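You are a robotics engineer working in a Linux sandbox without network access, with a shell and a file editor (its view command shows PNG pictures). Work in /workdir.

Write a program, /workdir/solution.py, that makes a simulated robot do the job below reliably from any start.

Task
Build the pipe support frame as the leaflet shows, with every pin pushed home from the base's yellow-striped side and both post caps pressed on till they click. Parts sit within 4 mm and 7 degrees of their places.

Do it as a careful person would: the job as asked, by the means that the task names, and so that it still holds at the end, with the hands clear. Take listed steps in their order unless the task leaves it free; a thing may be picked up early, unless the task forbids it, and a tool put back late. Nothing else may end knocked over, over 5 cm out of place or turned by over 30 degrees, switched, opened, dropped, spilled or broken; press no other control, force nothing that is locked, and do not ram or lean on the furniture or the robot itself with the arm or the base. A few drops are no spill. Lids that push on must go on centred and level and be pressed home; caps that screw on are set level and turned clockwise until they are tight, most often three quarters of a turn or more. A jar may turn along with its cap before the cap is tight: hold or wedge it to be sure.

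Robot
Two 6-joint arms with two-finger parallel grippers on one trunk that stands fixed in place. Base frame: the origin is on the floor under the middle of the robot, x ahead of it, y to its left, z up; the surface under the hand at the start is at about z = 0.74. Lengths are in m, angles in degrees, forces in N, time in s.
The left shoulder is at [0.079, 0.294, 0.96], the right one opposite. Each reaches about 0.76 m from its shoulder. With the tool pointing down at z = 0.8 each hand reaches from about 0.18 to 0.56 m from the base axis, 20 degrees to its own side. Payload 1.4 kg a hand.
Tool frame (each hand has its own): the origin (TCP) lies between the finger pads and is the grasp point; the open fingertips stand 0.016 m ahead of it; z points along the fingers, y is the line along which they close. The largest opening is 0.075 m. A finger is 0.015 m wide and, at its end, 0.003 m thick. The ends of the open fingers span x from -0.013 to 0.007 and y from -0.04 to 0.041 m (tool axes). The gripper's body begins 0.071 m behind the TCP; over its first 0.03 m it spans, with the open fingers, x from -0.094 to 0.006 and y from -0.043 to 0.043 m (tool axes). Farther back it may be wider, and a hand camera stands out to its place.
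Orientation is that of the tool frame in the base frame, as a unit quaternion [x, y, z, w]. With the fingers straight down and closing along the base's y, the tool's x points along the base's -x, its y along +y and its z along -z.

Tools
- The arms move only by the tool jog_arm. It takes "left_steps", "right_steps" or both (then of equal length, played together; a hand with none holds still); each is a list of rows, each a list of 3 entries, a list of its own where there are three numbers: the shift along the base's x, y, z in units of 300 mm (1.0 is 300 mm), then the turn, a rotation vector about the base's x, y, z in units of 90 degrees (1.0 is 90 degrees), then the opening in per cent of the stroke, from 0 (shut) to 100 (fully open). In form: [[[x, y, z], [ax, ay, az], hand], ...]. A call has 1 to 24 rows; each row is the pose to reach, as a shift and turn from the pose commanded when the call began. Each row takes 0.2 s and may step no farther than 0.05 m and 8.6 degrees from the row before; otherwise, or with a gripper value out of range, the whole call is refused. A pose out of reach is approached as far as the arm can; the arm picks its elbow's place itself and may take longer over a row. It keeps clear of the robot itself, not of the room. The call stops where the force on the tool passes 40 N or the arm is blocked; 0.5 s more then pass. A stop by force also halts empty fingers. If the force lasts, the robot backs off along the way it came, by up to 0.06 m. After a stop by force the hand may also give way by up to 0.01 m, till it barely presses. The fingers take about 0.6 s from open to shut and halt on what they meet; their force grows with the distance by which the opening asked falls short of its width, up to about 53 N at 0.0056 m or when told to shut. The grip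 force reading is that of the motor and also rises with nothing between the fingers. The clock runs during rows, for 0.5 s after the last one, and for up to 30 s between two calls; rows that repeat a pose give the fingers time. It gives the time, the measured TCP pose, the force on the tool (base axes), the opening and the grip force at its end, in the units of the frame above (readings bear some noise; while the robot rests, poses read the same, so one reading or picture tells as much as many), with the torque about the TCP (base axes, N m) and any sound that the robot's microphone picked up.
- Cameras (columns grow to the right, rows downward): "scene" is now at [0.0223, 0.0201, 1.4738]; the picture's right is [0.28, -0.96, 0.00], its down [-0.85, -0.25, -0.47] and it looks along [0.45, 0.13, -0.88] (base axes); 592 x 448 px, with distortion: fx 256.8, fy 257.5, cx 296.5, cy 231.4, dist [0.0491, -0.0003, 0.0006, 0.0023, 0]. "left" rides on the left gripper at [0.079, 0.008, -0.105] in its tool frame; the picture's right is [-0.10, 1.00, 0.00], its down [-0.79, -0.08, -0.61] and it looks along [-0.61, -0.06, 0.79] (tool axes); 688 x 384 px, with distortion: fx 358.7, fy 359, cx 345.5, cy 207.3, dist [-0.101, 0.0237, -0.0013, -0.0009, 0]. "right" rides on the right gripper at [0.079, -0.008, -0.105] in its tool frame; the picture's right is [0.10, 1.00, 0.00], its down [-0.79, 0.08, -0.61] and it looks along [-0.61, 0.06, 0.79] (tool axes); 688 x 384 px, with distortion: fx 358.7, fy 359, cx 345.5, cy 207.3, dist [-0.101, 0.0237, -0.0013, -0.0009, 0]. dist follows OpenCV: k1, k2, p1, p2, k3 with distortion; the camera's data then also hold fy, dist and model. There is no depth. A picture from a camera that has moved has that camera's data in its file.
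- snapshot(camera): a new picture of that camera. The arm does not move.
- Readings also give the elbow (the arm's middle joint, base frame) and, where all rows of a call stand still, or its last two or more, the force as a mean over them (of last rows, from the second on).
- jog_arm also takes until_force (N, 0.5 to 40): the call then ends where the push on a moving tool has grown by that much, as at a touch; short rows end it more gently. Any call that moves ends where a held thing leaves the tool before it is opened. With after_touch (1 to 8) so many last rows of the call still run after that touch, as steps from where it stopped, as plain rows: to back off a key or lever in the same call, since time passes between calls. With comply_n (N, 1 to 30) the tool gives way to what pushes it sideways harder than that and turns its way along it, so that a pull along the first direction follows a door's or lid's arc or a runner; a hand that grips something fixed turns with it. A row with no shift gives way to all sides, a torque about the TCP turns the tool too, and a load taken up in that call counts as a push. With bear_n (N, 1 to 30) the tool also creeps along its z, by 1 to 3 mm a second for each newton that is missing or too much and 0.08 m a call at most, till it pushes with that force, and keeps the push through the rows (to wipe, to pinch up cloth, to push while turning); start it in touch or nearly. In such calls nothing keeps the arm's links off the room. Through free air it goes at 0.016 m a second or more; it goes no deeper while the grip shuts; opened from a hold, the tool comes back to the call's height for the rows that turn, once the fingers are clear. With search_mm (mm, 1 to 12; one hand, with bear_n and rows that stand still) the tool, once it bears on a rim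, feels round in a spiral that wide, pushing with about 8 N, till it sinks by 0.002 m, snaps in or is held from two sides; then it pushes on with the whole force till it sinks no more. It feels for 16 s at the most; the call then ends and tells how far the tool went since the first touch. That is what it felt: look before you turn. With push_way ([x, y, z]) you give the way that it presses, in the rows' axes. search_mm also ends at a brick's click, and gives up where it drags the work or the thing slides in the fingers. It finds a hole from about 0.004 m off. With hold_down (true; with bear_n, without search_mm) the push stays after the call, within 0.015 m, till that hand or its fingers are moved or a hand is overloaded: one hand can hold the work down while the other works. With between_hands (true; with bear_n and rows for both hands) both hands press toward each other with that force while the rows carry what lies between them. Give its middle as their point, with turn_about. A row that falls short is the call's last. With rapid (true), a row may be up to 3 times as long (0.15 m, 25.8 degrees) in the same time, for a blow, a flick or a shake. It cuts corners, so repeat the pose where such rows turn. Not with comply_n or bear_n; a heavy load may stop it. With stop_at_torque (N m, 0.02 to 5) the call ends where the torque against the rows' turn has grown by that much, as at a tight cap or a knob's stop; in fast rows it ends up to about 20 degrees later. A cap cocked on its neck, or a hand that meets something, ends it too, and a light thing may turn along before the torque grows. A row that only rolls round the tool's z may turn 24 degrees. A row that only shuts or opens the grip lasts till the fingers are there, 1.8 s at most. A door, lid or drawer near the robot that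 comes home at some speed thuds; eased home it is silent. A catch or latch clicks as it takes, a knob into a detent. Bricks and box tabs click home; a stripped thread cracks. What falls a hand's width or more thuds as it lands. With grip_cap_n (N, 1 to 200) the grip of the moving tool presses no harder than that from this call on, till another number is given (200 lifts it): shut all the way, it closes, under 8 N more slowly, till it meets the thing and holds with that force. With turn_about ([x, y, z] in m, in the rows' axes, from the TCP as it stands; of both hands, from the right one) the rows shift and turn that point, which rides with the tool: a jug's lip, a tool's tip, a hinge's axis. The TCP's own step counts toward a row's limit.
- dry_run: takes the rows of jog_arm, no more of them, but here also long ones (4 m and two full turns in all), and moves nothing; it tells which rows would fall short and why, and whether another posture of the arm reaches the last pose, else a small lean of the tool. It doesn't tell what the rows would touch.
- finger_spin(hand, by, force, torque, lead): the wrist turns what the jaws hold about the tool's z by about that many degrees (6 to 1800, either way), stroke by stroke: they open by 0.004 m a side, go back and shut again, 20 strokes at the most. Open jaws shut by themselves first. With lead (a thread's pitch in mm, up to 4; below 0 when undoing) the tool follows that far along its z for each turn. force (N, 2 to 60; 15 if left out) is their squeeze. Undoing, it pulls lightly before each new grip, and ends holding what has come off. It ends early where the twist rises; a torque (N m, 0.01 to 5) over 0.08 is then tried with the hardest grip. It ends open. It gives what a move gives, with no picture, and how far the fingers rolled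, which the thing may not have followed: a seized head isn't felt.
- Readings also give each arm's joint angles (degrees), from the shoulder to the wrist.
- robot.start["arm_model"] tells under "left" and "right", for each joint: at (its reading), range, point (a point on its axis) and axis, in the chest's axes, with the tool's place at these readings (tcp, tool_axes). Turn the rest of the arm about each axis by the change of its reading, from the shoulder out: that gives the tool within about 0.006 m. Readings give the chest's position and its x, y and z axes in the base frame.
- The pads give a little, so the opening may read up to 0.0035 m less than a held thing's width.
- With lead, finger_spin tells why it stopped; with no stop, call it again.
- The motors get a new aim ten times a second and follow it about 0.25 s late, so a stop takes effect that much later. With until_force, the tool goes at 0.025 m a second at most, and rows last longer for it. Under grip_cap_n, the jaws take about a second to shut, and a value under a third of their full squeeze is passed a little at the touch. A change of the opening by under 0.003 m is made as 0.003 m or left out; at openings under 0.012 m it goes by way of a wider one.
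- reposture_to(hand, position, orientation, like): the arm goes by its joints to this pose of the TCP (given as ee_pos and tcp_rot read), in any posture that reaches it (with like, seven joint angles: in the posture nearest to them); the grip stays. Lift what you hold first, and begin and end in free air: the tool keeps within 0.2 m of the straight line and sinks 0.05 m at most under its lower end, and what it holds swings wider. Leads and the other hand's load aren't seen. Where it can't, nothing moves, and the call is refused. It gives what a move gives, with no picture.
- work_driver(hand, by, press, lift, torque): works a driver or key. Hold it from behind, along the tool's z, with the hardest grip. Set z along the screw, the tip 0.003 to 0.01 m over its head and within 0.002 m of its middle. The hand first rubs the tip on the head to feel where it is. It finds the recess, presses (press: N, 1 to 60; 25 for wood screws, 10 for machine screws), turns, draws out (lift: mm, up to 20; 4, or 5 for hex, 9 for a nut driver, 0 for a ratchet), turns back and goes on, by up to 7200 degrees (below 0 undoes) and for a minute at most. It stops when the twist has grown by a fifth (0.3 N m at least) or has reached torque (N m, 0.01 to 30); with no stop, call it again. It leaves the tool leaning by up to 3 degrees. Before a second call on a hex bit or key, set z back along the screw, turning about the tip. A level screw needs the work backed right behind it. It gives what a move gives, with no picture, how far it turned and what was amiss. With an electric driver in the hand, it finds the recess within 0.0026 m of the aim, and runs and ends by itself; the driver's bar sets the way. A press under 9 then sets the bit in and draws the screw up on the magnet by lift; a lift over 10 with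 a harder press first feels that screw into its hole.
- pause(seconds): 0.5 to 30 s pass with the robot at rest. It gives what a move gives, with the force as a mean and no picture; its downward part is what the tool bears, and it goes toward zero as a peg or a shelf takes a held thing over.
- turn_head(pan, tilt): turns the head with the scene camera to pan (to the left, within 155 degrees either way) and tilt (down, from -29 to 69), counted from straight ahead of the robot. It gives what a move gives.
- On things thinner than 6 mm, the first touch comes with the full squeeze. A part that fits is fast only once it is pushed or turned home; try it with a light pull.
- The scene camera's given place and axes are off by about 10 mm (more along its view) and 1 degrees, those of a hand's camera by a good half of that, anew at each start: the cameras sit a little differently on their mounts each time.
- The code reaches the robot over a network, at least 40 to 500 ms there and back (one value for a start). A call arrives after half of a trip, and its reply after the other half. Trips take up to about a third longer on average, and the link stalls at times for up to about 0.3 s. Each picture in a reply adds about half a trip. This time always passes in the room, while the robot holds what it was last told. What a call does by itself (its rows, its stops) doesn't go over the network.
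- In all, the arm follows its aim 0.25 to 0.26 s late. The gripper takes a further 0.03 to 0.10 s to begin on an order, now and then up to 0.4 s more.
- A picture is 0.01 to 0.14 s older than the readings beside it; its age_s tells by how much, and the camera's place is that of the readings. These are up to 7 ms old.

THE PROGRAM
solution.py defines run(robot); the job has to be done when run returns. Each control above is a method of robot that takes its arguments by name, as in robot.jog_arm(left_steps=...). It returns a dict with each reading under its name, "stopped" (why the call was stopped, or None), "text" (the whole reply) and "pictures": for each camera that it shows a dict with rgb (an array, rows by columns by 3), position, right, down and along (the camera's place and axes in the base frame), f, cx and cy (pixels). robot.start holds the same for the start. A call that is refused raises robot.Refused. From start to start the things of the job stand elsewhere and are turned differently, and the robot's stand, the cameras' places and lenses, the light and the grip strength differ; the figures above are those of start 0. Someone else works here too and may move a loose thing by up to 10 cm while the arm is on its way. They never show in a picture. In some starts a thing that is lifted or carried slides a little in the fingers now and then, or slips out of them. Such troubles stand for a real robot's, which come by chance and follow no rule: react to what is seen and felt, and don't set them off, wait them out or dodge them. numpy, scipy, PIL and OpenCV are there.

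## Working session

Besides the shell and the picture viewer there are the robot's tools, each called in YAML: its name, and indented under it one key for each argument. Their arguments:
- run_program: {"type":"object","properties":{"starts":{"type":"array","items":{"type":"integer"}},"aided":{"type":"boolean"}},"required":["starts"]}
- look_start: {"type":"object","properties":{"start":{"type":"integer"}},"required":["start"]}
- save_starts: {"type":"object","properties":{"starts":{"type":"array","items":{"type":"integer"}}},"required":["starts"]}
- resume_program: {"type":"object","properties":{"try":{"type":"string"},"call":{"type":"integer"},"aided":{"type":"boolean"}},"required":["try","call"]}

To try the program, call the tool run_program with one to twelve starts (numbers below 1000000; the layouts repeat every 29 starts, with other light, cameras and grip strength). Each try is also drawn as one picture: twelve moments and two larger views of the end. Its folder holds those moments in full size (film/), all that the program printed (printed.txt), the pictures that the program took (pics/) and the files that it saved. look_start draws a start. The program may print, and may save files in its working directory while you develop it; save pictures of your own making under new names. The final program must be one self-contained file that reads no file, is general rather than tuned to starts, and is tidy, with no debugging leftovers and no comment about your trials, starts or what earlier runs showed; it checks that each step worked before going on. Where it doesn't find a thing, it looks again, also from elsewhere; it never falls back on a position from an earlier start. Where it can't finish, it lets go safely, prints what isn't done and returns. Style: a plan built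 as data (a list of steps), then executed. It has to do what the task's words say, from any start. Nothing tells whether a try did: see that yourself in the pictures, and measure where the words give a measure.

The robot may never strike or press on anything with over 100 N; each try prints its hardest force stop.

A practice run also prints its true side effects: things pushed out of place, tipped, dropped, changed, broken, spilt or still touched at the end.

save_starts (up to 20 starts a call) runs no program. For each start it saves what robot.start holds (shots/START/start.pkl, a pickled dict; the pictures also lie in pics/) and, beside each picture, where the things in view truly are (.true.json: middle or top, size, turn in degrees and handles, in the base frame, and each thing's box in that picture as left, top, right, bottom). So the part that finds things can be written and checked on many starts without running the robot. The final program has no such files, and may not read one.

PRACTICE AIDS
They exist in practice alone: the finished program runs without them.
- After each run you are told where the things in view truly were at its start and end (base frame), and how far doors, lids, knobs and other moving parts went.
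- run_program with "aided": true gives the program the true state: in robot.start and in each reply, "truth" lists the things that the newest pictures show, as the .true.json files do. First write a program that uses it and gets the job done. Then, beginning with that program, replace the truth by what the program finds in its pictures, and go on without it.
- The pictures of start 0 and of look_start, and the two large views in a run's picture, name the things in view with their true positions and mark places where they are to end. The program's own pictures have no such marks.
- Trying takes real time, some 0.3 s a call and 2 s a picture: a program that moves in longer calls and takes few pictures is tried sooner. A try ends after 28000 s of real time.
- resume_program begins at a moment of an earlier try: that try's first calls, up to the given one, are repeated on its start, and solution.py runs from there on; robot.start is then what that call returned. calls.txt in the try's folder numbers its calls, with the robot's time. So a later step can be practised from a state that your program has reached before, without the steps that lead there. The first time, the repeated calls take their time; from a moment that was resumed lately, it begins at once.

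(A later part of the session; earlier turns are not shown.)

run_program:
  starts: [539,540,541,542,543,544,545,546,547,548,549,550]

```text
start 539: the program ran to its end; ended at 1385 s after 1022 calls; force stops 0; side effects: none; picture: runs/079_start539/film.png
truly, at the start (base frame, m): frame base middle [0.478, 0.084, 0.768], turned -86.0 degrees; frame post middle [0.379, 0.124, 0.835], turned -180.0 degrees; frame pin middle [0.338, 0.432, 0.763], turned -90.0 degrees; frame pin middle [0.338, 0.38, 0.763], turned -90.0 degrees; frame pin middle [0.338, 0.328, 0.763], turned -90.0 degrees; frame crossbar middle [0.214, 0.409, 0.755], turned -91.0 degrees; pipe cradle middle [0.492, 0.436, 0.755], turned 40.0 degrees; frame post middle [0.589, -0.202, 0.835], turned 46.0 degrees; frame pin middle [0.338, -0.168, 0.763], turned -90.0 degrees; frame pin middle [0.338, -0.22, 0.763], turned -90.0 degrees; frame pin middle [0.338, -0.272, 0.763], turned -90.0 degrees; frame crossbar middle [0.232, -0.179, 0.755], turned -84.0 degrees; pipe cradle middle [0.228, -0.344, 0.755], turned 11.0 degrees; post cap middle [0.535, 0.517, 0.751], turned -169.0 degrees; post cap middle [0.267, 0.004, 0.751], turned -116.0 degrees; leaflet middle [0.683, 0.129, 0.873], turned -97.0 degrees
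truly, at the end (base frame, m): frame base middle [0.451, 0.103, 0.768], turned -98.0 degrees; frame post middle [0.465, 0.202, 0.847], turned -8.0 degrees; frame pin middle [0.429, 0.005, 0.886], turned -97.0 degrees; frame pin middle [0.458, 0.203, 0.886], turned -98.0 degrees; frame pin middle [0.458, 0.203, 0.816], turned -98.0 degrees; frame crossbar middle [0.451, 0.103, 0.906], turned -98.0 degrees; pipe cradle middle [0.453, 0.102, 0.854], turned 82.0 degrees; frame post middle [0.437, 0.004, 0.847], turned -8.0 degrees; frame pin middle [0.424, 0.006, 0.782], turned -91.0 degrees; frame pin middle [0.429, 0.005, 0.816], turned -98.0 degrees; frame pin middle [0.453, 0.204, 0.782], turned -97.0 degrees; frame crossbar middle [0.451, 0.103, 0.836], turned 82.0 degrees; pipe cradle middle [0.452, 0.103, 0.924], turned -98.0 degrees; post cap middle [0.437, 0.004, 0.945], turned -8.0 degrees; post cap middle [0.465, 0.202, 0.945], turned -8.0 degrees; lock bolt middle [0.262, 0.644, 0.772], turned -90.0 degrees
The frame is built.

start 540: the program ran to its end; ended at 1479 s after 997 calls; force stops 0; side effects: none; picture: runs/079_start540/film.png
truly, at the start (base frame, m): frame base middle [0.57, -0.013, 0.768], turned -92.0 degrees; frame post middle [0.701, 0.305, 0.835], turned 107.0 degrees; frame pin middle [0.438, 0.332, 0.763], turned -90.0 degrees; frame pin middle [0.438, 0.28, 0.763], turned -90.0 degrees; frame pin middle [0.438, 0.228, 0.763], turned -90.0 degrees; frame crossbar middle [0.327, 0.337, 0.755], turned 86.0 degrees; pipe cradle middle [0.415, 0.053, 0.755], turned -148.0 degrees; frame post middle [0.424, -0.146, 0.835], turned 77.0 degrees; frame pin middle [0.438, -0.268, 0.763], turned -90.0 degrees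; frame pin middle [0.438, -0.32, 0.763], turned -90.0 degrees; frame pin middle [0.438, -0.372, 0.763], turned -90.0 degrees; frame crossbar middle [0.343, -0.27, 0.755], turned -94.0 degrees; pipe cradle middle [0.626, -0.346, 0.755], turned -81.0 degrees; post cap middle [0.43, 0.425, 0.751], turned -108.0 degrees; post cap middle [0.703, -0.345, 0.751], turned -6.0 degrees
truly, at the end (base frame, m): frame base middle [0.448, -0.049, 0.768], turned -83.0 degrees; frame post middle [0.461, -0.148, 0.847], turned 7.0 degrees; frame pin middle [0.428, 0.049, 0.886], turned -83.0 degrees; frame pin middle [0.428, 0.049, 0.816], turned -83.0 degrees; frame pin middle [0.423, 0.048, 0.782], turned -85.0 degrees; frame crossbar middle [0.448, -0.05, 0.906], turned -83.0 degrees; pipe cradle middle [0.45, -0.049, 0.854], turned 97.0 degrees; frame post middle [0.435, 0.05, 0.847], turned 97.0 degrees; frame pin middle [0.454, -0.149, 0.886], turned -82.0 degrees; frame pin middle [0.448, -0.15, 0.782], turned -85.0 degrees; frame pin middle [0.453, -0.149, 0.816], turned -83.0 degrees; frame crossbar middle [0.448, -0.049, 0.836], turned 97.0 degrees; pipe cradle middle [0.45, -0.05, 0.924], turned -83.0 degrees; post cap middle [0.435, 0.05, 0.945], turned 97.0 degrees; post cap middle [0.461, -0.148, 0.945], turned 7.0 degrees; lock bolt middle [0.362, 0.544, 0.772], turned -90.0 degrees
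The frame is built.

start 541: the program ran to its end; ended at 1450 s after 970 calls; force stops 0; side effects: none; picture: runs/079_start541/film.png
truly, at the start (base frame, m): frame base middle [0.438, 0.024, 0.768], turned -89.0 degrees; frame post middle [0.533, 0.143, 0.835], turned -18.0 degrees; frame pin middle [0.388, 0.382, 0.763], turned -90.0 degrees; frame pin middle [0.388, 0.33, 0.763], turned -90.0 degrees; frame pin middle [0.388, 0.278, 0.763], turned -90.0 degrees; frame crossbar middle [0.254, 0.23, 0.755], turned -89.0 degrees; pipe cradle middle [0.324, 0.111, 0.755], turned 180.0 degrees; frame post middle [0.324, -0.104, 0.835], turned 124.0 degrees; frame pin middle [0.388, -0.218, 0.763], turned -90.0 degrees; frame pin middle [0.388, -0.27, 0.763], turned -90.0 degrees; frame pin middle [0.388, -0.322, 0.763], turned -90.0 degrees; frame crossbar middle [0.265, -0.267, 0.755], turned -79.0 degrees; pipe cradle middle [0.475, -0.351, 0.755], turned 77.0 degrees; post cap middle [0.358, 0.209, 0.751], turned -127.0 degrees; post cap middle [0.586, -0.343, 0.751], turned 14.0 degrees; leaflet middle [0.728, 0.141, 0.873], turned -88.0 degrees
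truly, at the end (base frame, m): frame base middle [0.44, 0.062, 0.768], turned -98.0 degrees; frame post middle [0.453, 0.161, 0.847], turned -7.0 degrees; frame pin middle [0.445, 0.161, 0.816], turned -97.0 degrees; frame pin middle [0.414, -0.036, 0.782], turned -100.0 degrees; frame pin middle [0.441, 0.163, 0.782], turned -105.0 degrees; frame crossbar middle [0.44, 0.061, 0.836], turned -98.0 degrees; pipe cradle middle [0.441, 0.062, 0.854], turned -97.0 degrees; frame post middle [0.427, -0.037, 0.847], turned 173.0 degrees; frame pin middle [0.42, -0.037, 0.816], turned -98.0 degrees; frame pin middle [0.445, 0.162, 0.886], turned -97.0 degrees; frame pin middle [0.42, -0.036, 0.886], turned -98.0 degrees; frame crossbar middle [0.44, 0.061, 0.906], turned -98.0 degrees; pipe cradle middle [0.44, 0.061, 0.924], turned 82.0 degrees; post cap middle [0.453, 0.161, 0.945], turned 83.0 degrees; post cap middle [0.427, -0.037, 0.945], turned 83.0 degrees; lock bolt middle [0.312, 0.594, 0.772], turned -90.0 degrees
The frame is built.

start 542: the program ran to its end; ended at 1905 s after 1057 calls; force stops 0; side effects: none; picture: runs/079_start542/film.png
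truly, at the start (base frame, m): frame base middle [0.371, -0.034, 0.768], turned -100.0 degrees; frame post middle [0.508, 0.334, 0.835], turned -128.0 degrees; frame pin middle [0.338, 0.332, 0.763], turned -90.0 degrees; frame pin middle [0.338, 0.28, 0.763], turned -90.0 degrees; frame pin middle [0.338, 0.228, 0.763], turned -90.0 degrees; frame crossbar middle [0.244, 0.217, 0.755], turned -94.0 degrees; pipe cradle middle [0.429, 0.167, 0.755], turned -123.0 degrees; frame post middle [0.222, -0.142, 0.835], turned 23.0 degrees; frame pin middle [0.338, -0.268, 0.763], turned -90.0 degrees; frame pin middle [0.338, -0.32, 0.763], turned -90.0 degrees; frame pin middle [0.338, -0.372, 0.763], turned -90.0 degrees; frame crossbar middle [0.219, -0.315, 0.755], turned -93.0 degrees; pipe cradle middle [0.514, -0.151, 0.755], turned -62.0 degrees; post cap middle [0.492, 0.079, 0.751], turned 9.0 degrees; post cap middle [0.323, -0.455, 0.751], turned 129.0 degrees; leaflet middle [0.667, 0.004, 0.873], turned -87.0 degrees
truly, at the end (base frame, m): frame base middle [0.444, -0.051, 0.768], turned -82.0 degrees; frame post middle [0.457, -0.15, 0.847], turned 98.0 degrees; frame pin middle [0.424, 0.046, 0.886], turned -83.0 degrees; frame pin middle [0.423, 0.047, 0.816], turned -81.0 degrees; frame pin middle [0.419, 0.047, 0.782], turned -91.0 degrees; frame crossbar middle [0.444, -0.052, 0.906], turned -83.0 degrees; pipe cradle middle [0.445, -0.052, 0.924], turned 98.0 degrees; frame post middle [0.431, 0.048, 0.847], turned 98.0 degrees; frame pin middle [0.45, -0.151, 0.816], turned -82.0 degrees; frame pin middle [0.444, -0.152, 0.781], turned -82.0 degrees; frame pin middle [0.45, -0.151, 0.886], turned -83.0 degrees; frame crossbar middle [0.445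, -0.052, 0.836], turned 98.0 degrees; pipe cradle middle [0.446, -0.052, 0.854], turned 97.0 degrees; post cap middle [0.431, 0.048, 0.945], turned 8.0 degrees; post cap middle [0.457, -0.15, 0.945], turned -172.0 degrees; lock bolt middle [0.262, 0.544, 0.772], turned -90.0 degrees
set the base up with its striped side to the robot: a cradle isn't where it was
The frame is built.

start 543: the program ran to its end; ended at 1689 s after 1109 calls; force stops 0; side effects: none; picture: runs/079_start543/film.png
truly, at the start (base frame, m): frame base middle [0.414, 0.094, 0.768], turned -91.0 degrees; frame post middle [0.415, 0.507, 0.835], turned -59.0 degrees; frame pin middle [0.388, 0.432, 0.763], turned -90.0 degrees; frame pin middle [0.388, 0.38, 0.763], turned -90.0 degrees; frame pin middle [0.388, 0.328, 0.763], turned -90.0 degrees; frame crossbar middle [0.29, 0.387, 0.755], turned -88.0 degrees; pipe cradle middle [0.535, 0.214, 0.755], turned -40.0 degrees; frame post middle [0.275, 0.04, 0.835], turned -105.0 degrees; frame pin middle [0.388, -0.168, 0.763], turned -90.0 degrees; frame pin middle [0.388, -0.22, 0.763], turned -90.0 degrees; frame pin middle [0.388, -0.272, 0.763], turned -90.0 degrees; frame crossbar middle [0.289, -0.245, 0.755], turned -84.0 degrees; pipe cradle middle [0.546, 0.02, 0.755], turned 173.0 degrees; post cap middle [0.569, 0.484, 0.751], turned 7.0 degrees; post cap middle [0.519, -0.34, 0.751], turned 50.0 degrees; leaflet middle [0.741, 0.134, 0.873], turned -85.0 degrees
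truly, at the end (base frame, m): frame base middle [0.439, 0.11, 0.768], turned -97.0 degrees; frame post middle [0.426, 0.011, 0.847], turned -97.0 degrees; frame pin middle [0.419, 0.011, 0.886], turned -98.0 degrees; frame pin middle [0.419, 0.011, 0.816], turned -97.0 degrees; frame pin middle [0.439, 0.211, 0.781], turned -99.0 degrees; frame crossbar middle [0.439, 0.11, 0.836], turned -97.0 degrees; pipe cradle middle [0.44, 0.109, 0.924], turned -97.0 degrees; frame post middle [0.452, 0.209, 0.847], turned -97.0 degrees; frame pin middle [0.414, 0.013, 0.782], turned -99.0 degrees; frame pin middle [0.445, 0.21, 0.816], turned -97.0 degrees; frame pin middle [0.444, 0.21, 0.886], turned -98.0 degrees; frame crossbar middle [0.439, 0.109, 0.906], turned -97.0 degrees; pipe cradle middle [0.44, 0.111, 0.854], turned -97.0 degrees; post cap middle [0.452, 0.209, 0.945], turned -7.0 degrees; post cap middle [0.426, 0.011, 0.945], turned 173.0 degrees; lock bolt middle [0.312, 0.644, 0.772], turned -90.0 degrees
The frame is built.

start 544: the program ran to its end; ended at 1334 s after 911 calls; force stops 0; side effects: none; picture: runs/079_start544/film.png
truly, at the start (base frame, m): frame base middle [0.452, -0.045, 0.768], turned 104.0 degrees; frame post middle [0.494, 0.358, 0.835], turned 61.0 degrees; frame pin middle [0.388, 0.332, 0.763], turned -90.0 degrees; frame pin middle [0.388, 0.28, 0.763], turned -90.0 degrees; frame pin middle [0.388, 0.228, 0.763], turned -90.0 degrees; frame crossbar middle [0.245, 0.181, 0.755], turned -93.0 degrees; pipe cradle middle [0.351, 0.149, 0.755], turned 58.0 degrees; frame post middle [0.63, -0.392, 0.835], turned 115.0 degrees; frame pin middle [0.388, -0.268, 0.763], turned -90.0 degrees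; frame pin middle [0.388, -0.32, 0.763], turned -90.0 degrees; frame pin middle [0.388, -0.372, 0.763], turned -90.0 degrees; frame crossbar middle [0.286, -0.307, 0.755], turned -80.0 degrees; pipe cradle middle [0.482, -0.35, 0.755], turned 79.0 degrees; post cap middle [0.456, 0.16, 0.751], turned 82.0 degrees; post cap middle [0.578, -0.171, 0.751], turned 86.0 degrees
truly, at the end (base frame, m): frame base middle [0.441, -0.055, 0.768], turned -83.0 degrees; frame post middle [0.428, 0.045, 0.847], turned 8.0 degrees; frame pin middle [0.448, -0.155, 0.886], turned -82.0 degrees; frame pin middle [0.447, -0.155, 0.816], turned -82.0 degrees; frame pin middle [0.421, 0.044, 0.886], turned -84.0 degrees; frame crossbar middle [0.442, -0.055, 0.906], turned -82.0 degrees; pipe cradle middle [0.443, -0.055, 0.924], turned 98.0 degrees; frame post middle [0.455, -0.154, 0.847], turned 98.0 degrees; frame pin middle [0.416, 0.043, 0.782], turned -81.0 degrees; frame pin middle [0.443, -0.156, 0.782], turned -74.0 degrees; frame pin middle [0.421, 0.044, 0.816], turned -84.0 degrees; frame crossbar middle [0.442, -0.055, 0.836], turned -82.0 degrees; pipe cradle middle [0.443, -0.054, 0.854], turned 97.0 degrees; post cap middle [0.428, 0.045, 0.945], turned 98.0 degrees; post cap middle [0.455, -0.154, 0.945], turned 8.0 degrees; lock bolt middle [0.312, 0.544, 0.772], turned -90.0 degrees
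The frame is built.

start 545: the program ran to its end; ended at 1641 s after 1082 calls; force stops 0; side effects: none; picture: runs/079_start545/film.png
truly, at the start (base frame, m): frame base middle [0.37, 0.008, 0.768], turned -104.0 degrees; frame post middle [0.511, -0.068, 0.835], turned 56.0 degrees; frame pin middle [0.338, 0.332, 0.763], turned -90.0 degrees; frame pin middle [0.338, 0.28, 0.763], turned -90.0 degrees; frame pin middle [0.338, 0.228, 0.763], turned -90.0 degrees; frame crossbar middle [0.216, 0.16, 0.755], turned -96.0 degrees; pipe cradle middle [0.485, 0.349, 0.755], turned 40.0 degrees; frame post middle [0.566, -0.388, 0.835], turned 146.0 degrees; frame pin middle [0.338, -0.268, 0.763], turned -90.0 degrees; frame pin middle [0.338, -0.32, 0.763], turned -90.0 degrees; frame pin middle [0.338, -0.372, 0.763], turned -90.0 degrees; frame crossbar middle [0.213, -0.236, 0.755], turned -93.0 degrees; pipe cradle middle [0.583, -0.307, 0.755], turned -123.0 degrees; post cap middle [0.602, 0.385, 0.751], turned -36.0 degrees; post cap middle [0.381, -0.198, 0.751], turned -83.0 degrees; leaflet middle [0.667, 0.029, 0.873], turned -85.0 degrees
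truly, at the end (base frame, m): frame base middle [0.435, -0.053, 0.768], turned -82.0 degrees; frame post middle [0.422, 0.046, 0.847], turned 8.0 degrees; frame pin middle [0.414, 0.045, 0.886], turned -83.0 degrees; frame pin middle [0.414, 0.045, 0.816], turned -83.0 degrees; frame pin middle [0.409, 0.045, 0.782], turned -92.0 degrees; frame crossbar middle [0.435, -0.053, 0.836], turned -82.0 degrees; pipe cradle middle [0.436, -0.053, 0.924], turned -81.0 degrees; frame post middle [0.449, -0.152, 0.847], turned -173.0 degrees; frame pin middle [0.435, -0.153, 0.781], turned -75.0 degrees; frame pin middle [0.441, -0.153, 0.886], turned -82.0 degrees; frame pin middle [0.442, -0.152, 0.816], turned -83.0 degrees; frame crossbar middle [0.435, -0.054, 0.906], turned -82.0 degrees; pipe cradle middle [0.436, -0.053, 0.854], turned -82.0 degrees; post cap middle [0.449, -0.152, 0.945], turned -173.0 degrees; post cap middle [0.422, 0.046, 0.945], turned -82.0 degrees; lock bolt middle [0.262, 0.544, 0.772], turned -90.0 degrees
The frame is built.

start 546: the program ran to its end; ended at 2043 s after 1187 calls; force stops 0; side effects: none; picture: runs/079_start546/film.png
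truly, at the start (base frame, m): frame base middle [0.357, -0.084, 0.768], turned -179.0 degrees; frame post middle [0.593, 0.335, 0.835], turned -33.0 degrees; frame pin middle [0.338, 0.332, 0.763], turned -90.0 degrees; frame pin middle [0.338, 0.28, 0.763], turned -90.0 degrees; frame pin middle [0.338, 0.228, 0.763], turned -90.0 degrees; frame crossbar middle [0.217, 0.193, 0.755], turned -107.0 degrees; pipe cradle middle [0.396, 0.05, 0.755], turned -165.0 degrees; frame post middle [0.392, -0.193, 0.835], turned -19.0 degrees; frame pin middle [0.338, -0.268, 0.763], turned -90.0 degrees; frame pin middle [0.338, -0.32, 0.763], turned -90.0 degrees; frame pin middle [0.338, -0.372, 0.763], turned -90.0 degrees; frame crossbar middle [0.218, -0.311, 0.755], turned -94.0 degrees; pipe cradle middle [0.329, -0.18, 0.755], turned -2.0 degrees; post cap middle [0.359, 0.141, 0.751], turned 177.0 degrees; post cap middle [0.545, -0.431, 0.751], turned 173.0 degrees; leaflet middle [0.642, -0.028, 0.873], turned -95.0 degrees
truly, at the end (base frame, m): frame base middle [0.451, -0.051, 0.768], turned -81.0 degrees; frame post middle [0.435, 0.048, 0.847], turned 9.0 degrees; frame pin middle [0.455, -0.152, 0.781], turned -80.0 degrees; frame pin middle [0.427, 0.047, 0.816], turned -81.0 degrees; frame pin middle [0.423, 0.046, 0.782], turned -89.0 degrees; frame crossbar middle [0.451, -0.051, 0.836], turned 99.0 degrees; pipe cradle middle [0.453, -0.051, 0.924], turned -81.0 degrees; frame post middle [0.467, -0.149, 0.847], turned 99.0 degrees; frame pin middle [0.46, -0.15, 0.886], turned -81.0 degrees; frame pin middle [0.46, -0.15, 0.816], turned -81.0 degrees; frame pin middle [0.428, 0.047, 0.886], turned -81.0 degrees; frame crossbar middle [0.452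, -0.051, 0.906], turned 99.0 degrees; pipe cradle middle [0.452, -0.051, 0.854], turned -81.0 degrees; post cap middle [0.435, 0.048, 0.945], turned -171.0 degrees; post cap middle [0.467, -0.149, 0.945], turned 9.0 degrees; lock bolt middle [0.262, 0.544, 0.772], turned -90.0 degrees
The frame is built.

start 547: the program ran to its end; ended at 1337 s after 953 calls; force stops 0; side effects: none; picture: runs/079_start547/film.png
truly, at the start (base frame, m): frame base middle [0.414, -0.013, 0.768], turned -98.0 degrees; frame post middle [0.59, 0.273, 0.835], turned -175.0 degrees; frame pin middle [0.338, 0.332, 0.763], turned -90.0 degrees; frame pin middle [0.338, 0.28, 0.763], turned -90.0 degrees; frame pin middle [0.338, 0.228, 0.763], turned -90.0 degrees; frame crossbar middle [0.202, 0.285, 0.755], turned -99.0 degrees; pipe cradle middle [0.228, 0.103, 0.755], turned -54.0 degrees; frame post middle [0.303, 0.059, 0.835], turned 137.0 degrees; frame pin middle [0.338, -0.268, 0.763], turned -90.0 degrees; frame pin middle [0.338, -0.32, 0.763], turned -90.0 degrees; frame pin middle [0.338, -0.372, 0.763], turned -90.0 degrees; frame crossbar middle [0.227, -0.297, 0.755], turned 94.0 degrees; pipe cradle middle [0.423, -0.42, 0.755], turned 97.0 degrees; post cap middle [0.574, 0.334, 0.751], turned -1.0 degrees; post cap middle [0.341, -0.204, 0.751], turned -72.0 degrees; leaflet middle [0.644, -0.098, 0.873], turned -88.0 degrees
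truly, at the end (base frame, m): frame base middle [0.447, -0.052, 0.768], turned -83.0 degrees; frame post middle [0.459, -0.151, 0.847], turned 97.0 degrees; frame pin middle [0.428, 0.047, 0.816], turned -83.0 degrees; frame pin middle [0.428, 0.046, 0.886], turned -84.0 degrees; frame pin middle [0.423, 0.046, 0.782], turned -92.0 degrees; frame crossbar middle [0.447, -0.051, 0.906], turned 97.0 degrees; pipe cradle middle [0.448, -0.051, 0.924], turned -83.0 degrees; frame post middle [0.435, 0.047, 0.847], turned -173.0 degrees; frame pin middle [0.452, -0.152, 0.816], turned -81.0 degrees; frame pin middle [0.451, -0.152, 0.886], turned -82.0 degrees; frame pin middle [0.446, -0.152, 0.782], turned -82.0 degrees; frame crossbar middle [0.447, -0.052, 0.836], turned 97.0 degrees; pipe cradle middle [0.448, -0.052, 0.854], turned 97.0 degrees; post cap middle [0.435, 0.047, 0.945], turned -83.0 degrees; post cap middle [0.459, -0.151, 0.945], turned -83.0 degrees; lock bolt middle [0.262, 0.544, 0.772], turned -90.0 degrees
The frame is built.

start 548: the program ran to its end; ended at 1525 s after 978 calls; force stops 1, the hardest at 40 N; side effects: none; picture: runs/079_start548/film.png
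truly, at the start (base frame, m): frame base middle [0.375, 0.03, 0.768], turned -86.0 degrees; frame post middle [0.609, 0.331, 0.835], turned -19.0 degrees; frame pin middle [0.388, 0.382, 0.763], turned -90.0 degrees; frame pin middle [0.388, 0.33, 0.763], turned -90.0 degrees; frame pin middle [0.388, 0.278, 0.763], turned -90.0 degrees; frame crossbar middle [0.279, 0.324, 0.755], turned -93.0 degrees; pipe cradle middle [0.665, 0.334, 0.755], turned -91.0 degrees; frame post middle [0.654, -0.233, 0.835], turned -3.0 degrees; frame pin middle [0.388, -0.218, 0.763], turned -90.0 degrees; frame pin middle [0.388, -0.27, 0.763], turned -90.0 degrees; frame pin middle [0.388, -0.322, 0.763], turned -90.0 degrees; frame crossbar middle [0.276, -0.281, 0.755], turned -100.0 degrees; pipe cradle middle [0.631, -0.291, 0.755], turned 176.0 degrees; post cap middle [0.569, 0.015, 0.751], turned 1.0 degrees; post cap middle [0.554, -0.342, 0.751], turned 34.0 degrees; leaflet middle [0.742, 0.017, 0.873], turned -89.0 degrees
truly, at the end (base frame, m): frame base middle [0.445, 0.059, 0.768], turned -98.0 degrees; frame post middle [0.458, 0.158, 0.847], turned -8.0 degrees; frame pin middle [0.425, -0.039, 0.816], turned -98.0 degrees; frame pin middle [0.446, 0.159, 0.782], turned -99.0 degrees; frame pin middle [0.419, -0.039, 0.782], turned -98.0 degrees; frame crossbar middle [0.445, 0.059, 0.836], turned -97.0 degrees; pipe cradle middle [0.445, 0.06, 0.924], turned 83.0 degrees; frame post middle [0.432, -0.04, 0.847], turned -8.0 degrees; frame pin middle [0.451, 0.159, 0.816], turned -98.0 degrees; frame pin middle [0.451, 0.159, 0.886], turned -99.0 degrees; frame pin middle [0.424, -0.039, 0.886], turned -100.0 degrees; frame crossbar middle [0.445, 0.059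, 0.906], turned -98.0 degrees; pipe cradle middle [0.446, 0.06, 0.854], turned 83.0 degrees; post cap middle [0.458, 0.158, 0.945], turned 82.0 degrees; post cap middle [0.432, -0.04, 0.945], turned 172.0 degrees; lock bolt middle [0.312, 0.594, 0.772], turned -90.0 degrees
fit the cradle on the lower crossbar: stopped in row 4 (right hand): the force on the tool passed its limit at 40 N (the readings are from after the stop); the commanded pose is now the measured one
The frame is built.

start 549: the program ran to its end; ended at 1674 s after 1015 calls; force stops 0; side effects: none; picture: runs/079_start549/film.png
truly, at the start (base frame, m): frame base middle [0.527, 0.061, 0.768], turned -77.0 degrees; frame post middle [0.524, 0.42, 0.835], turned -166.0 degrees; frame pin middle [0.438, 0.432, 0.763], turned -90.0 degrees; frame pin middle [0.438, 0.38, 0.763], turned -90.0 degrees; frame pin middle [0.438, 0.328, 0.763], turned -90.0 degrees; frame crossbar middle [0.308, 0.361, 0.755], turned -99.0 degrees; pipe cradle middle [0.471, 0.252, 0.755], turned 108.0 degrees; frame post middle [0.399, 0.072, 0.835], turned -45.0 degrees; frame pin middle [0.438, -0.168, 0.763], turned -90.0 degrees; frame pin middle [0.438, -0.22, 0.763], turned -90.0 degrees; frame pin middle [0.438, -0.272, 0.763], turned -90.0 degrees; frame crossbar middle [0.337, -0.195, 0.755], turned 82.0 degrees; pipe cradle middle [0.597, -0.306, 0.755], turned -48.0 degrees; post cap middle [0.652, 0.437, 0.751], turned -125.0 degrees; post cap middle [0.42, -0.327, 0.751], turned -86.0 degrees
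truly, at the end (base frame, m): frame base middle [0.452, 0.108, 0.768], turned -98.0 degrees; frame post middle [0.466, 0.207, 0.847], turned 172.0 degrees; frame pin middle [0.459, 0.209, 0.886], turned -98.0 degrees; frame pin middle [0.458, 0.208, 0.816], turned -99.0 degrees; frame pin middle [0.452, 0.209, 0.781], turned -99.0 degrees; frame crossbar middle [0.452, 0.108, 0.836], turned -98.0 degrees; pipe cradle middle [0.453, 0.107, 0.854], turned -98.0 degrees; frame post middle [0.439, 0.009, 0.847], turned -8.0 degrees; frame pin middle [0.426, 0.011, 0.782], turned -96.0 degrees; frame pin middle [0.431, 0.01, 0.816], turned -95.0 degrees; frame pin middle [0.431, 0.01, 0.886], turned -96.0 degrees; frame crossbar middle [0.453, 0.108, 0.906], turned 82.0 degrees; pipe cradle middle [0.454, 0.108, 0.924], turned 82.0 degrees; post cap middle [0.466, 0.207, 0.945], turned -98.0 degrees; post cap middle [0.439, 0.009, 0.945], turned -8.0 degrees; lock bolt middle [0.362, 0.644, 0.772], turned -90.0 degrees
The frame is built.

start 550: the program ran to its end; ended at 1538 s after 942 calls; force stops 0; side effects: none; picture: runs/079_start550/film.png
truly, at the start (base frame, m): frame base middle [0.449, -0.049, 0.768], turned -87.0 degrees; frame post middle [0.528, 0.381, 0.835], turned 81.0 degrees; frame pin middle [0.338, 0.332, 0.763], turned -90.0 degrees; frame pin middle [0.338, 0.28, 0.763], turned -90.0 degrees; frame pin middle [0.338, 0.228, 0.763], turned -90.0 degrees; frame crossbar middle [0.222, 0.147, 0.755], turned -83.0 degrees; pipe cradle middle [0.199, 0.385, 0.755], turned 143.0 degrees; frame post middle [0.344, -0.181, 0.835], turned -74.0 degrees; frame pin middle [0.338, -0.268, 0.763], turned -90.0 degrees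; frame pin middle [0.338, -0.32, 0.763], turned -90.0 degrees; frame pin middle [0.338, -0.372, 0.763], turned -90.0 degrees; frame crossbar middle [0.203, -0.318, 0.755], turned -96.0 degrees; pipe cradle middle [0.328, -0.056, 0.755], turned -5.0 degrees; post cap middle [0.355, 0.456, 0.751], turned -109.0 degrees; post cap middle [0.504, -0.326, 0.751], turned -3.0 degrees; leaflet middle [0.668, 0.087, 0.873], turned -84.0 degrees
truly, at the end (base frame, m): frame base middle [0.448, -0.05, 0.768], turned -82.0 degrees; frame post middle [0.461, -0.149, 0.847], turned 7.0 degrees; frame pin middle [0.428, 0.048, 0.886], turned -82.0 degrees; frame pin middle [0.428, 0.049, 0.816], turned -82.0 degrees; frame pin middle [0.423, 0.047, 0.782], turned -85.0 degrees; frame crossbar middle [0.448, -0.05, 0.836], turned 97.0 degrees; pipe cradle middle [0.449, -0.05, 0.924], turned -82.0 degrees; frame post middle [0.435, 0.049, 0.847], turned -172.0 degrees; frame pin middle [0.454, -0.15, 0.816], turned -81.0 degrees; frame pin middle [0.449, -0.15, 0.782], turned -81.0 degrees; frame pin middle [0.454, -0.15, 0.886], turned -81.0 degrees; frame crossbar middle [0.448, -0.05, 0.906], turned -83.0 degrees; pipe cradle middle [0.449, -0.051, 0.854], turned -83.0 degrees; post cap middle [0.435, 0.049, 0.945], turned -172.0 degrees; post cap middle [0.461, -0.149, 0.945], turned 7.0 degrees; lock bolt middle [0.262, 0.544, 0.772], turned -90.0 degrees
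The frame is built.
```

```bash
cd /workdir && cmp solution.py /tmp/solution_079.py && echo same && wc -l solution.py && ls runs | tail -15 && ls runs/079_start548 && cat runs/079_start548/printed.txt | head -40; cat runs/079_start542/printed.txt | head -40
```

```text
same
3250 solution.py
078_start527
078_start532
078_start538
079_start539
079_start540
079_start541
079_start542
079_start543
079_start544
079_start545
079_start546
079_start547
079_start548
079_start549
079_start550
calls.txt
film
film.png
pics
printed.txt
solution.py
fit the cradle on the lower crossbar: stopped in row 4 (right hand): the force on the tool passed its limit at 40 N (the readings are from after the stop); the commanded pose is now the measured one
The frame is built.
set the base up with its striped side to the robot: a cradle isn't where it was
The frame is built.
```

```bash
cd /workdir && grep -n -i -E "open\(|pickle|np\.load|imwrite|\.save\(|truth|debug|TODO|start [0-9]|earlier run|trial" solution.py | head -20; grep -n -i -E "stop|force" runs/079_start548/calls.txt | head -30
```

```text
1179:    def reopen(self, opening):
2182:            arm.reopen(STROKE)
2369:        arm.reopen(STROKE if roomy else grips.widths[grasp.hold] + PLAY)
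2402:        arm.reopen(STROKE)
2468:        arm.reopen(STROKE)
2557:                arm.reopen(0)
2751:            arm.reopen(STROKE)
3023:            helper.reopen(STROKE)
3107:                arm.reopen(STROKE)
3152:        arm.reopen(pushes.widths[hold])
```

```bash
cd /workdir && cat runs/079_start548/calls.txt | cut -c1-200 | sed -n 1,400p | awk 'NR<=5 || /jog_arm/' | head -20; wc -l runs/079_start548/calls.txt; ls runs/079_start548/film runs/079_start548/pics | head -80
```

```text
1 1.3 s jog_arm
2 5.3 s jog_arm
3 6.2 s jog_arm
4 10.6 s jog_arm
5 11.8 s turn_head
7 32.6 s jog_arm
9 38.0 s jog_arm
11 42.6 s jog_arm
13 45.4 s jog_arm
14 48.4 s jog_arm
15 50.2 s jog_arm
16 51.9 s jog_arm
18 55.0 s jog_arm
19 56.7 s jog_arm
20 58.0 s jog_arm
22 60.6 s jog_arm
23 63.0 s jog_arm
24 64.7 s jog_arm
25 66.7 s jog_arm
26 68.3 s jog_arm
978 runs/079_start548/calls.txt
runs/079_start548/film:
00_0s.png
01_58s.png
02_104s.png
03_180s.png
04_253s.png
05_389s.png
06_532s.png
07_768s.png
08_900s.png
09_1085s.png
10_1271s.png
11_1525s.png

runs/079_start548/pics:
000_left.json
000_left.png
000_right.json
000_right.png
000_scene.json
000_scene.png
008_scene.json
008_scene.png
011_left.json
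011_left.png
014_left.json
014_left.png
016_left.json
016_left.png
023_left.json
023_left.png
028_left.json
028_left.png
035_left.json
035_left.png
039_right.json
039_right.png
042_right.json
042_right.png
049_right.json
049_right.png
051_right.json
051_right.png
055_right.json
055_right.png
060_right.json
060_right.png
064_right.json
064_right.png
067_right.json
067_right.png
070_right.json
070_right.png
073_right.json
073_right.png
076_right.json
076_right.png
079_right.json
079_right.png
083_left.json
083_left.png
086_left.json
086_left.png
089_left.json
089_left.png
093_right.json
093_right.png
098_left.json
098_left.png
1010_right.json
1010_right.png
1013_right.json
1013_right.png
1017_right.json
1017_right.png
1021_right.json
1021_right.png
1025_right.json
1025_right.png
1027_right.json
```

View /workdir/runs/079_start548/film.png

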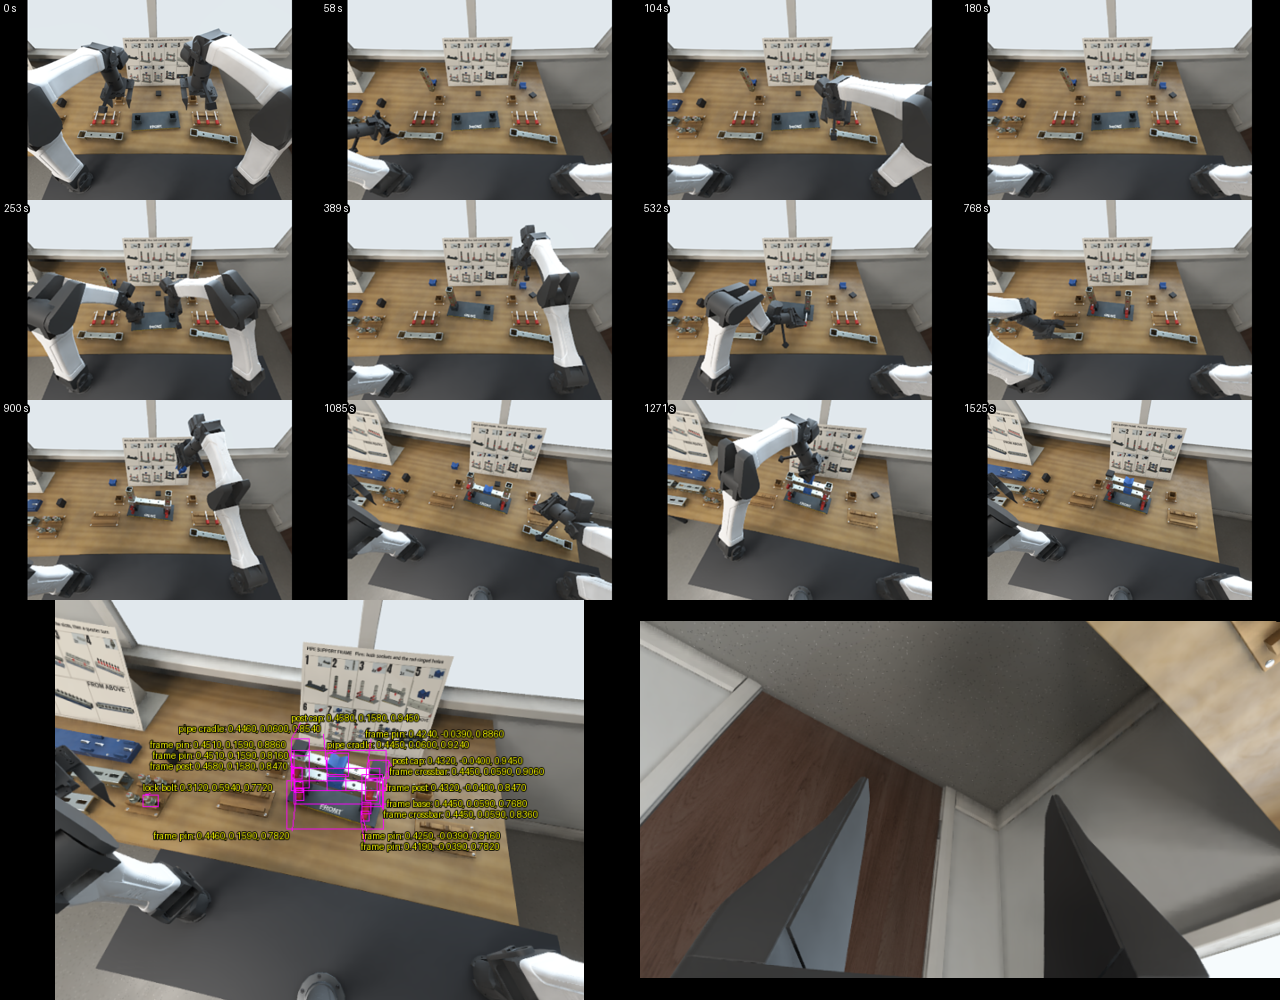

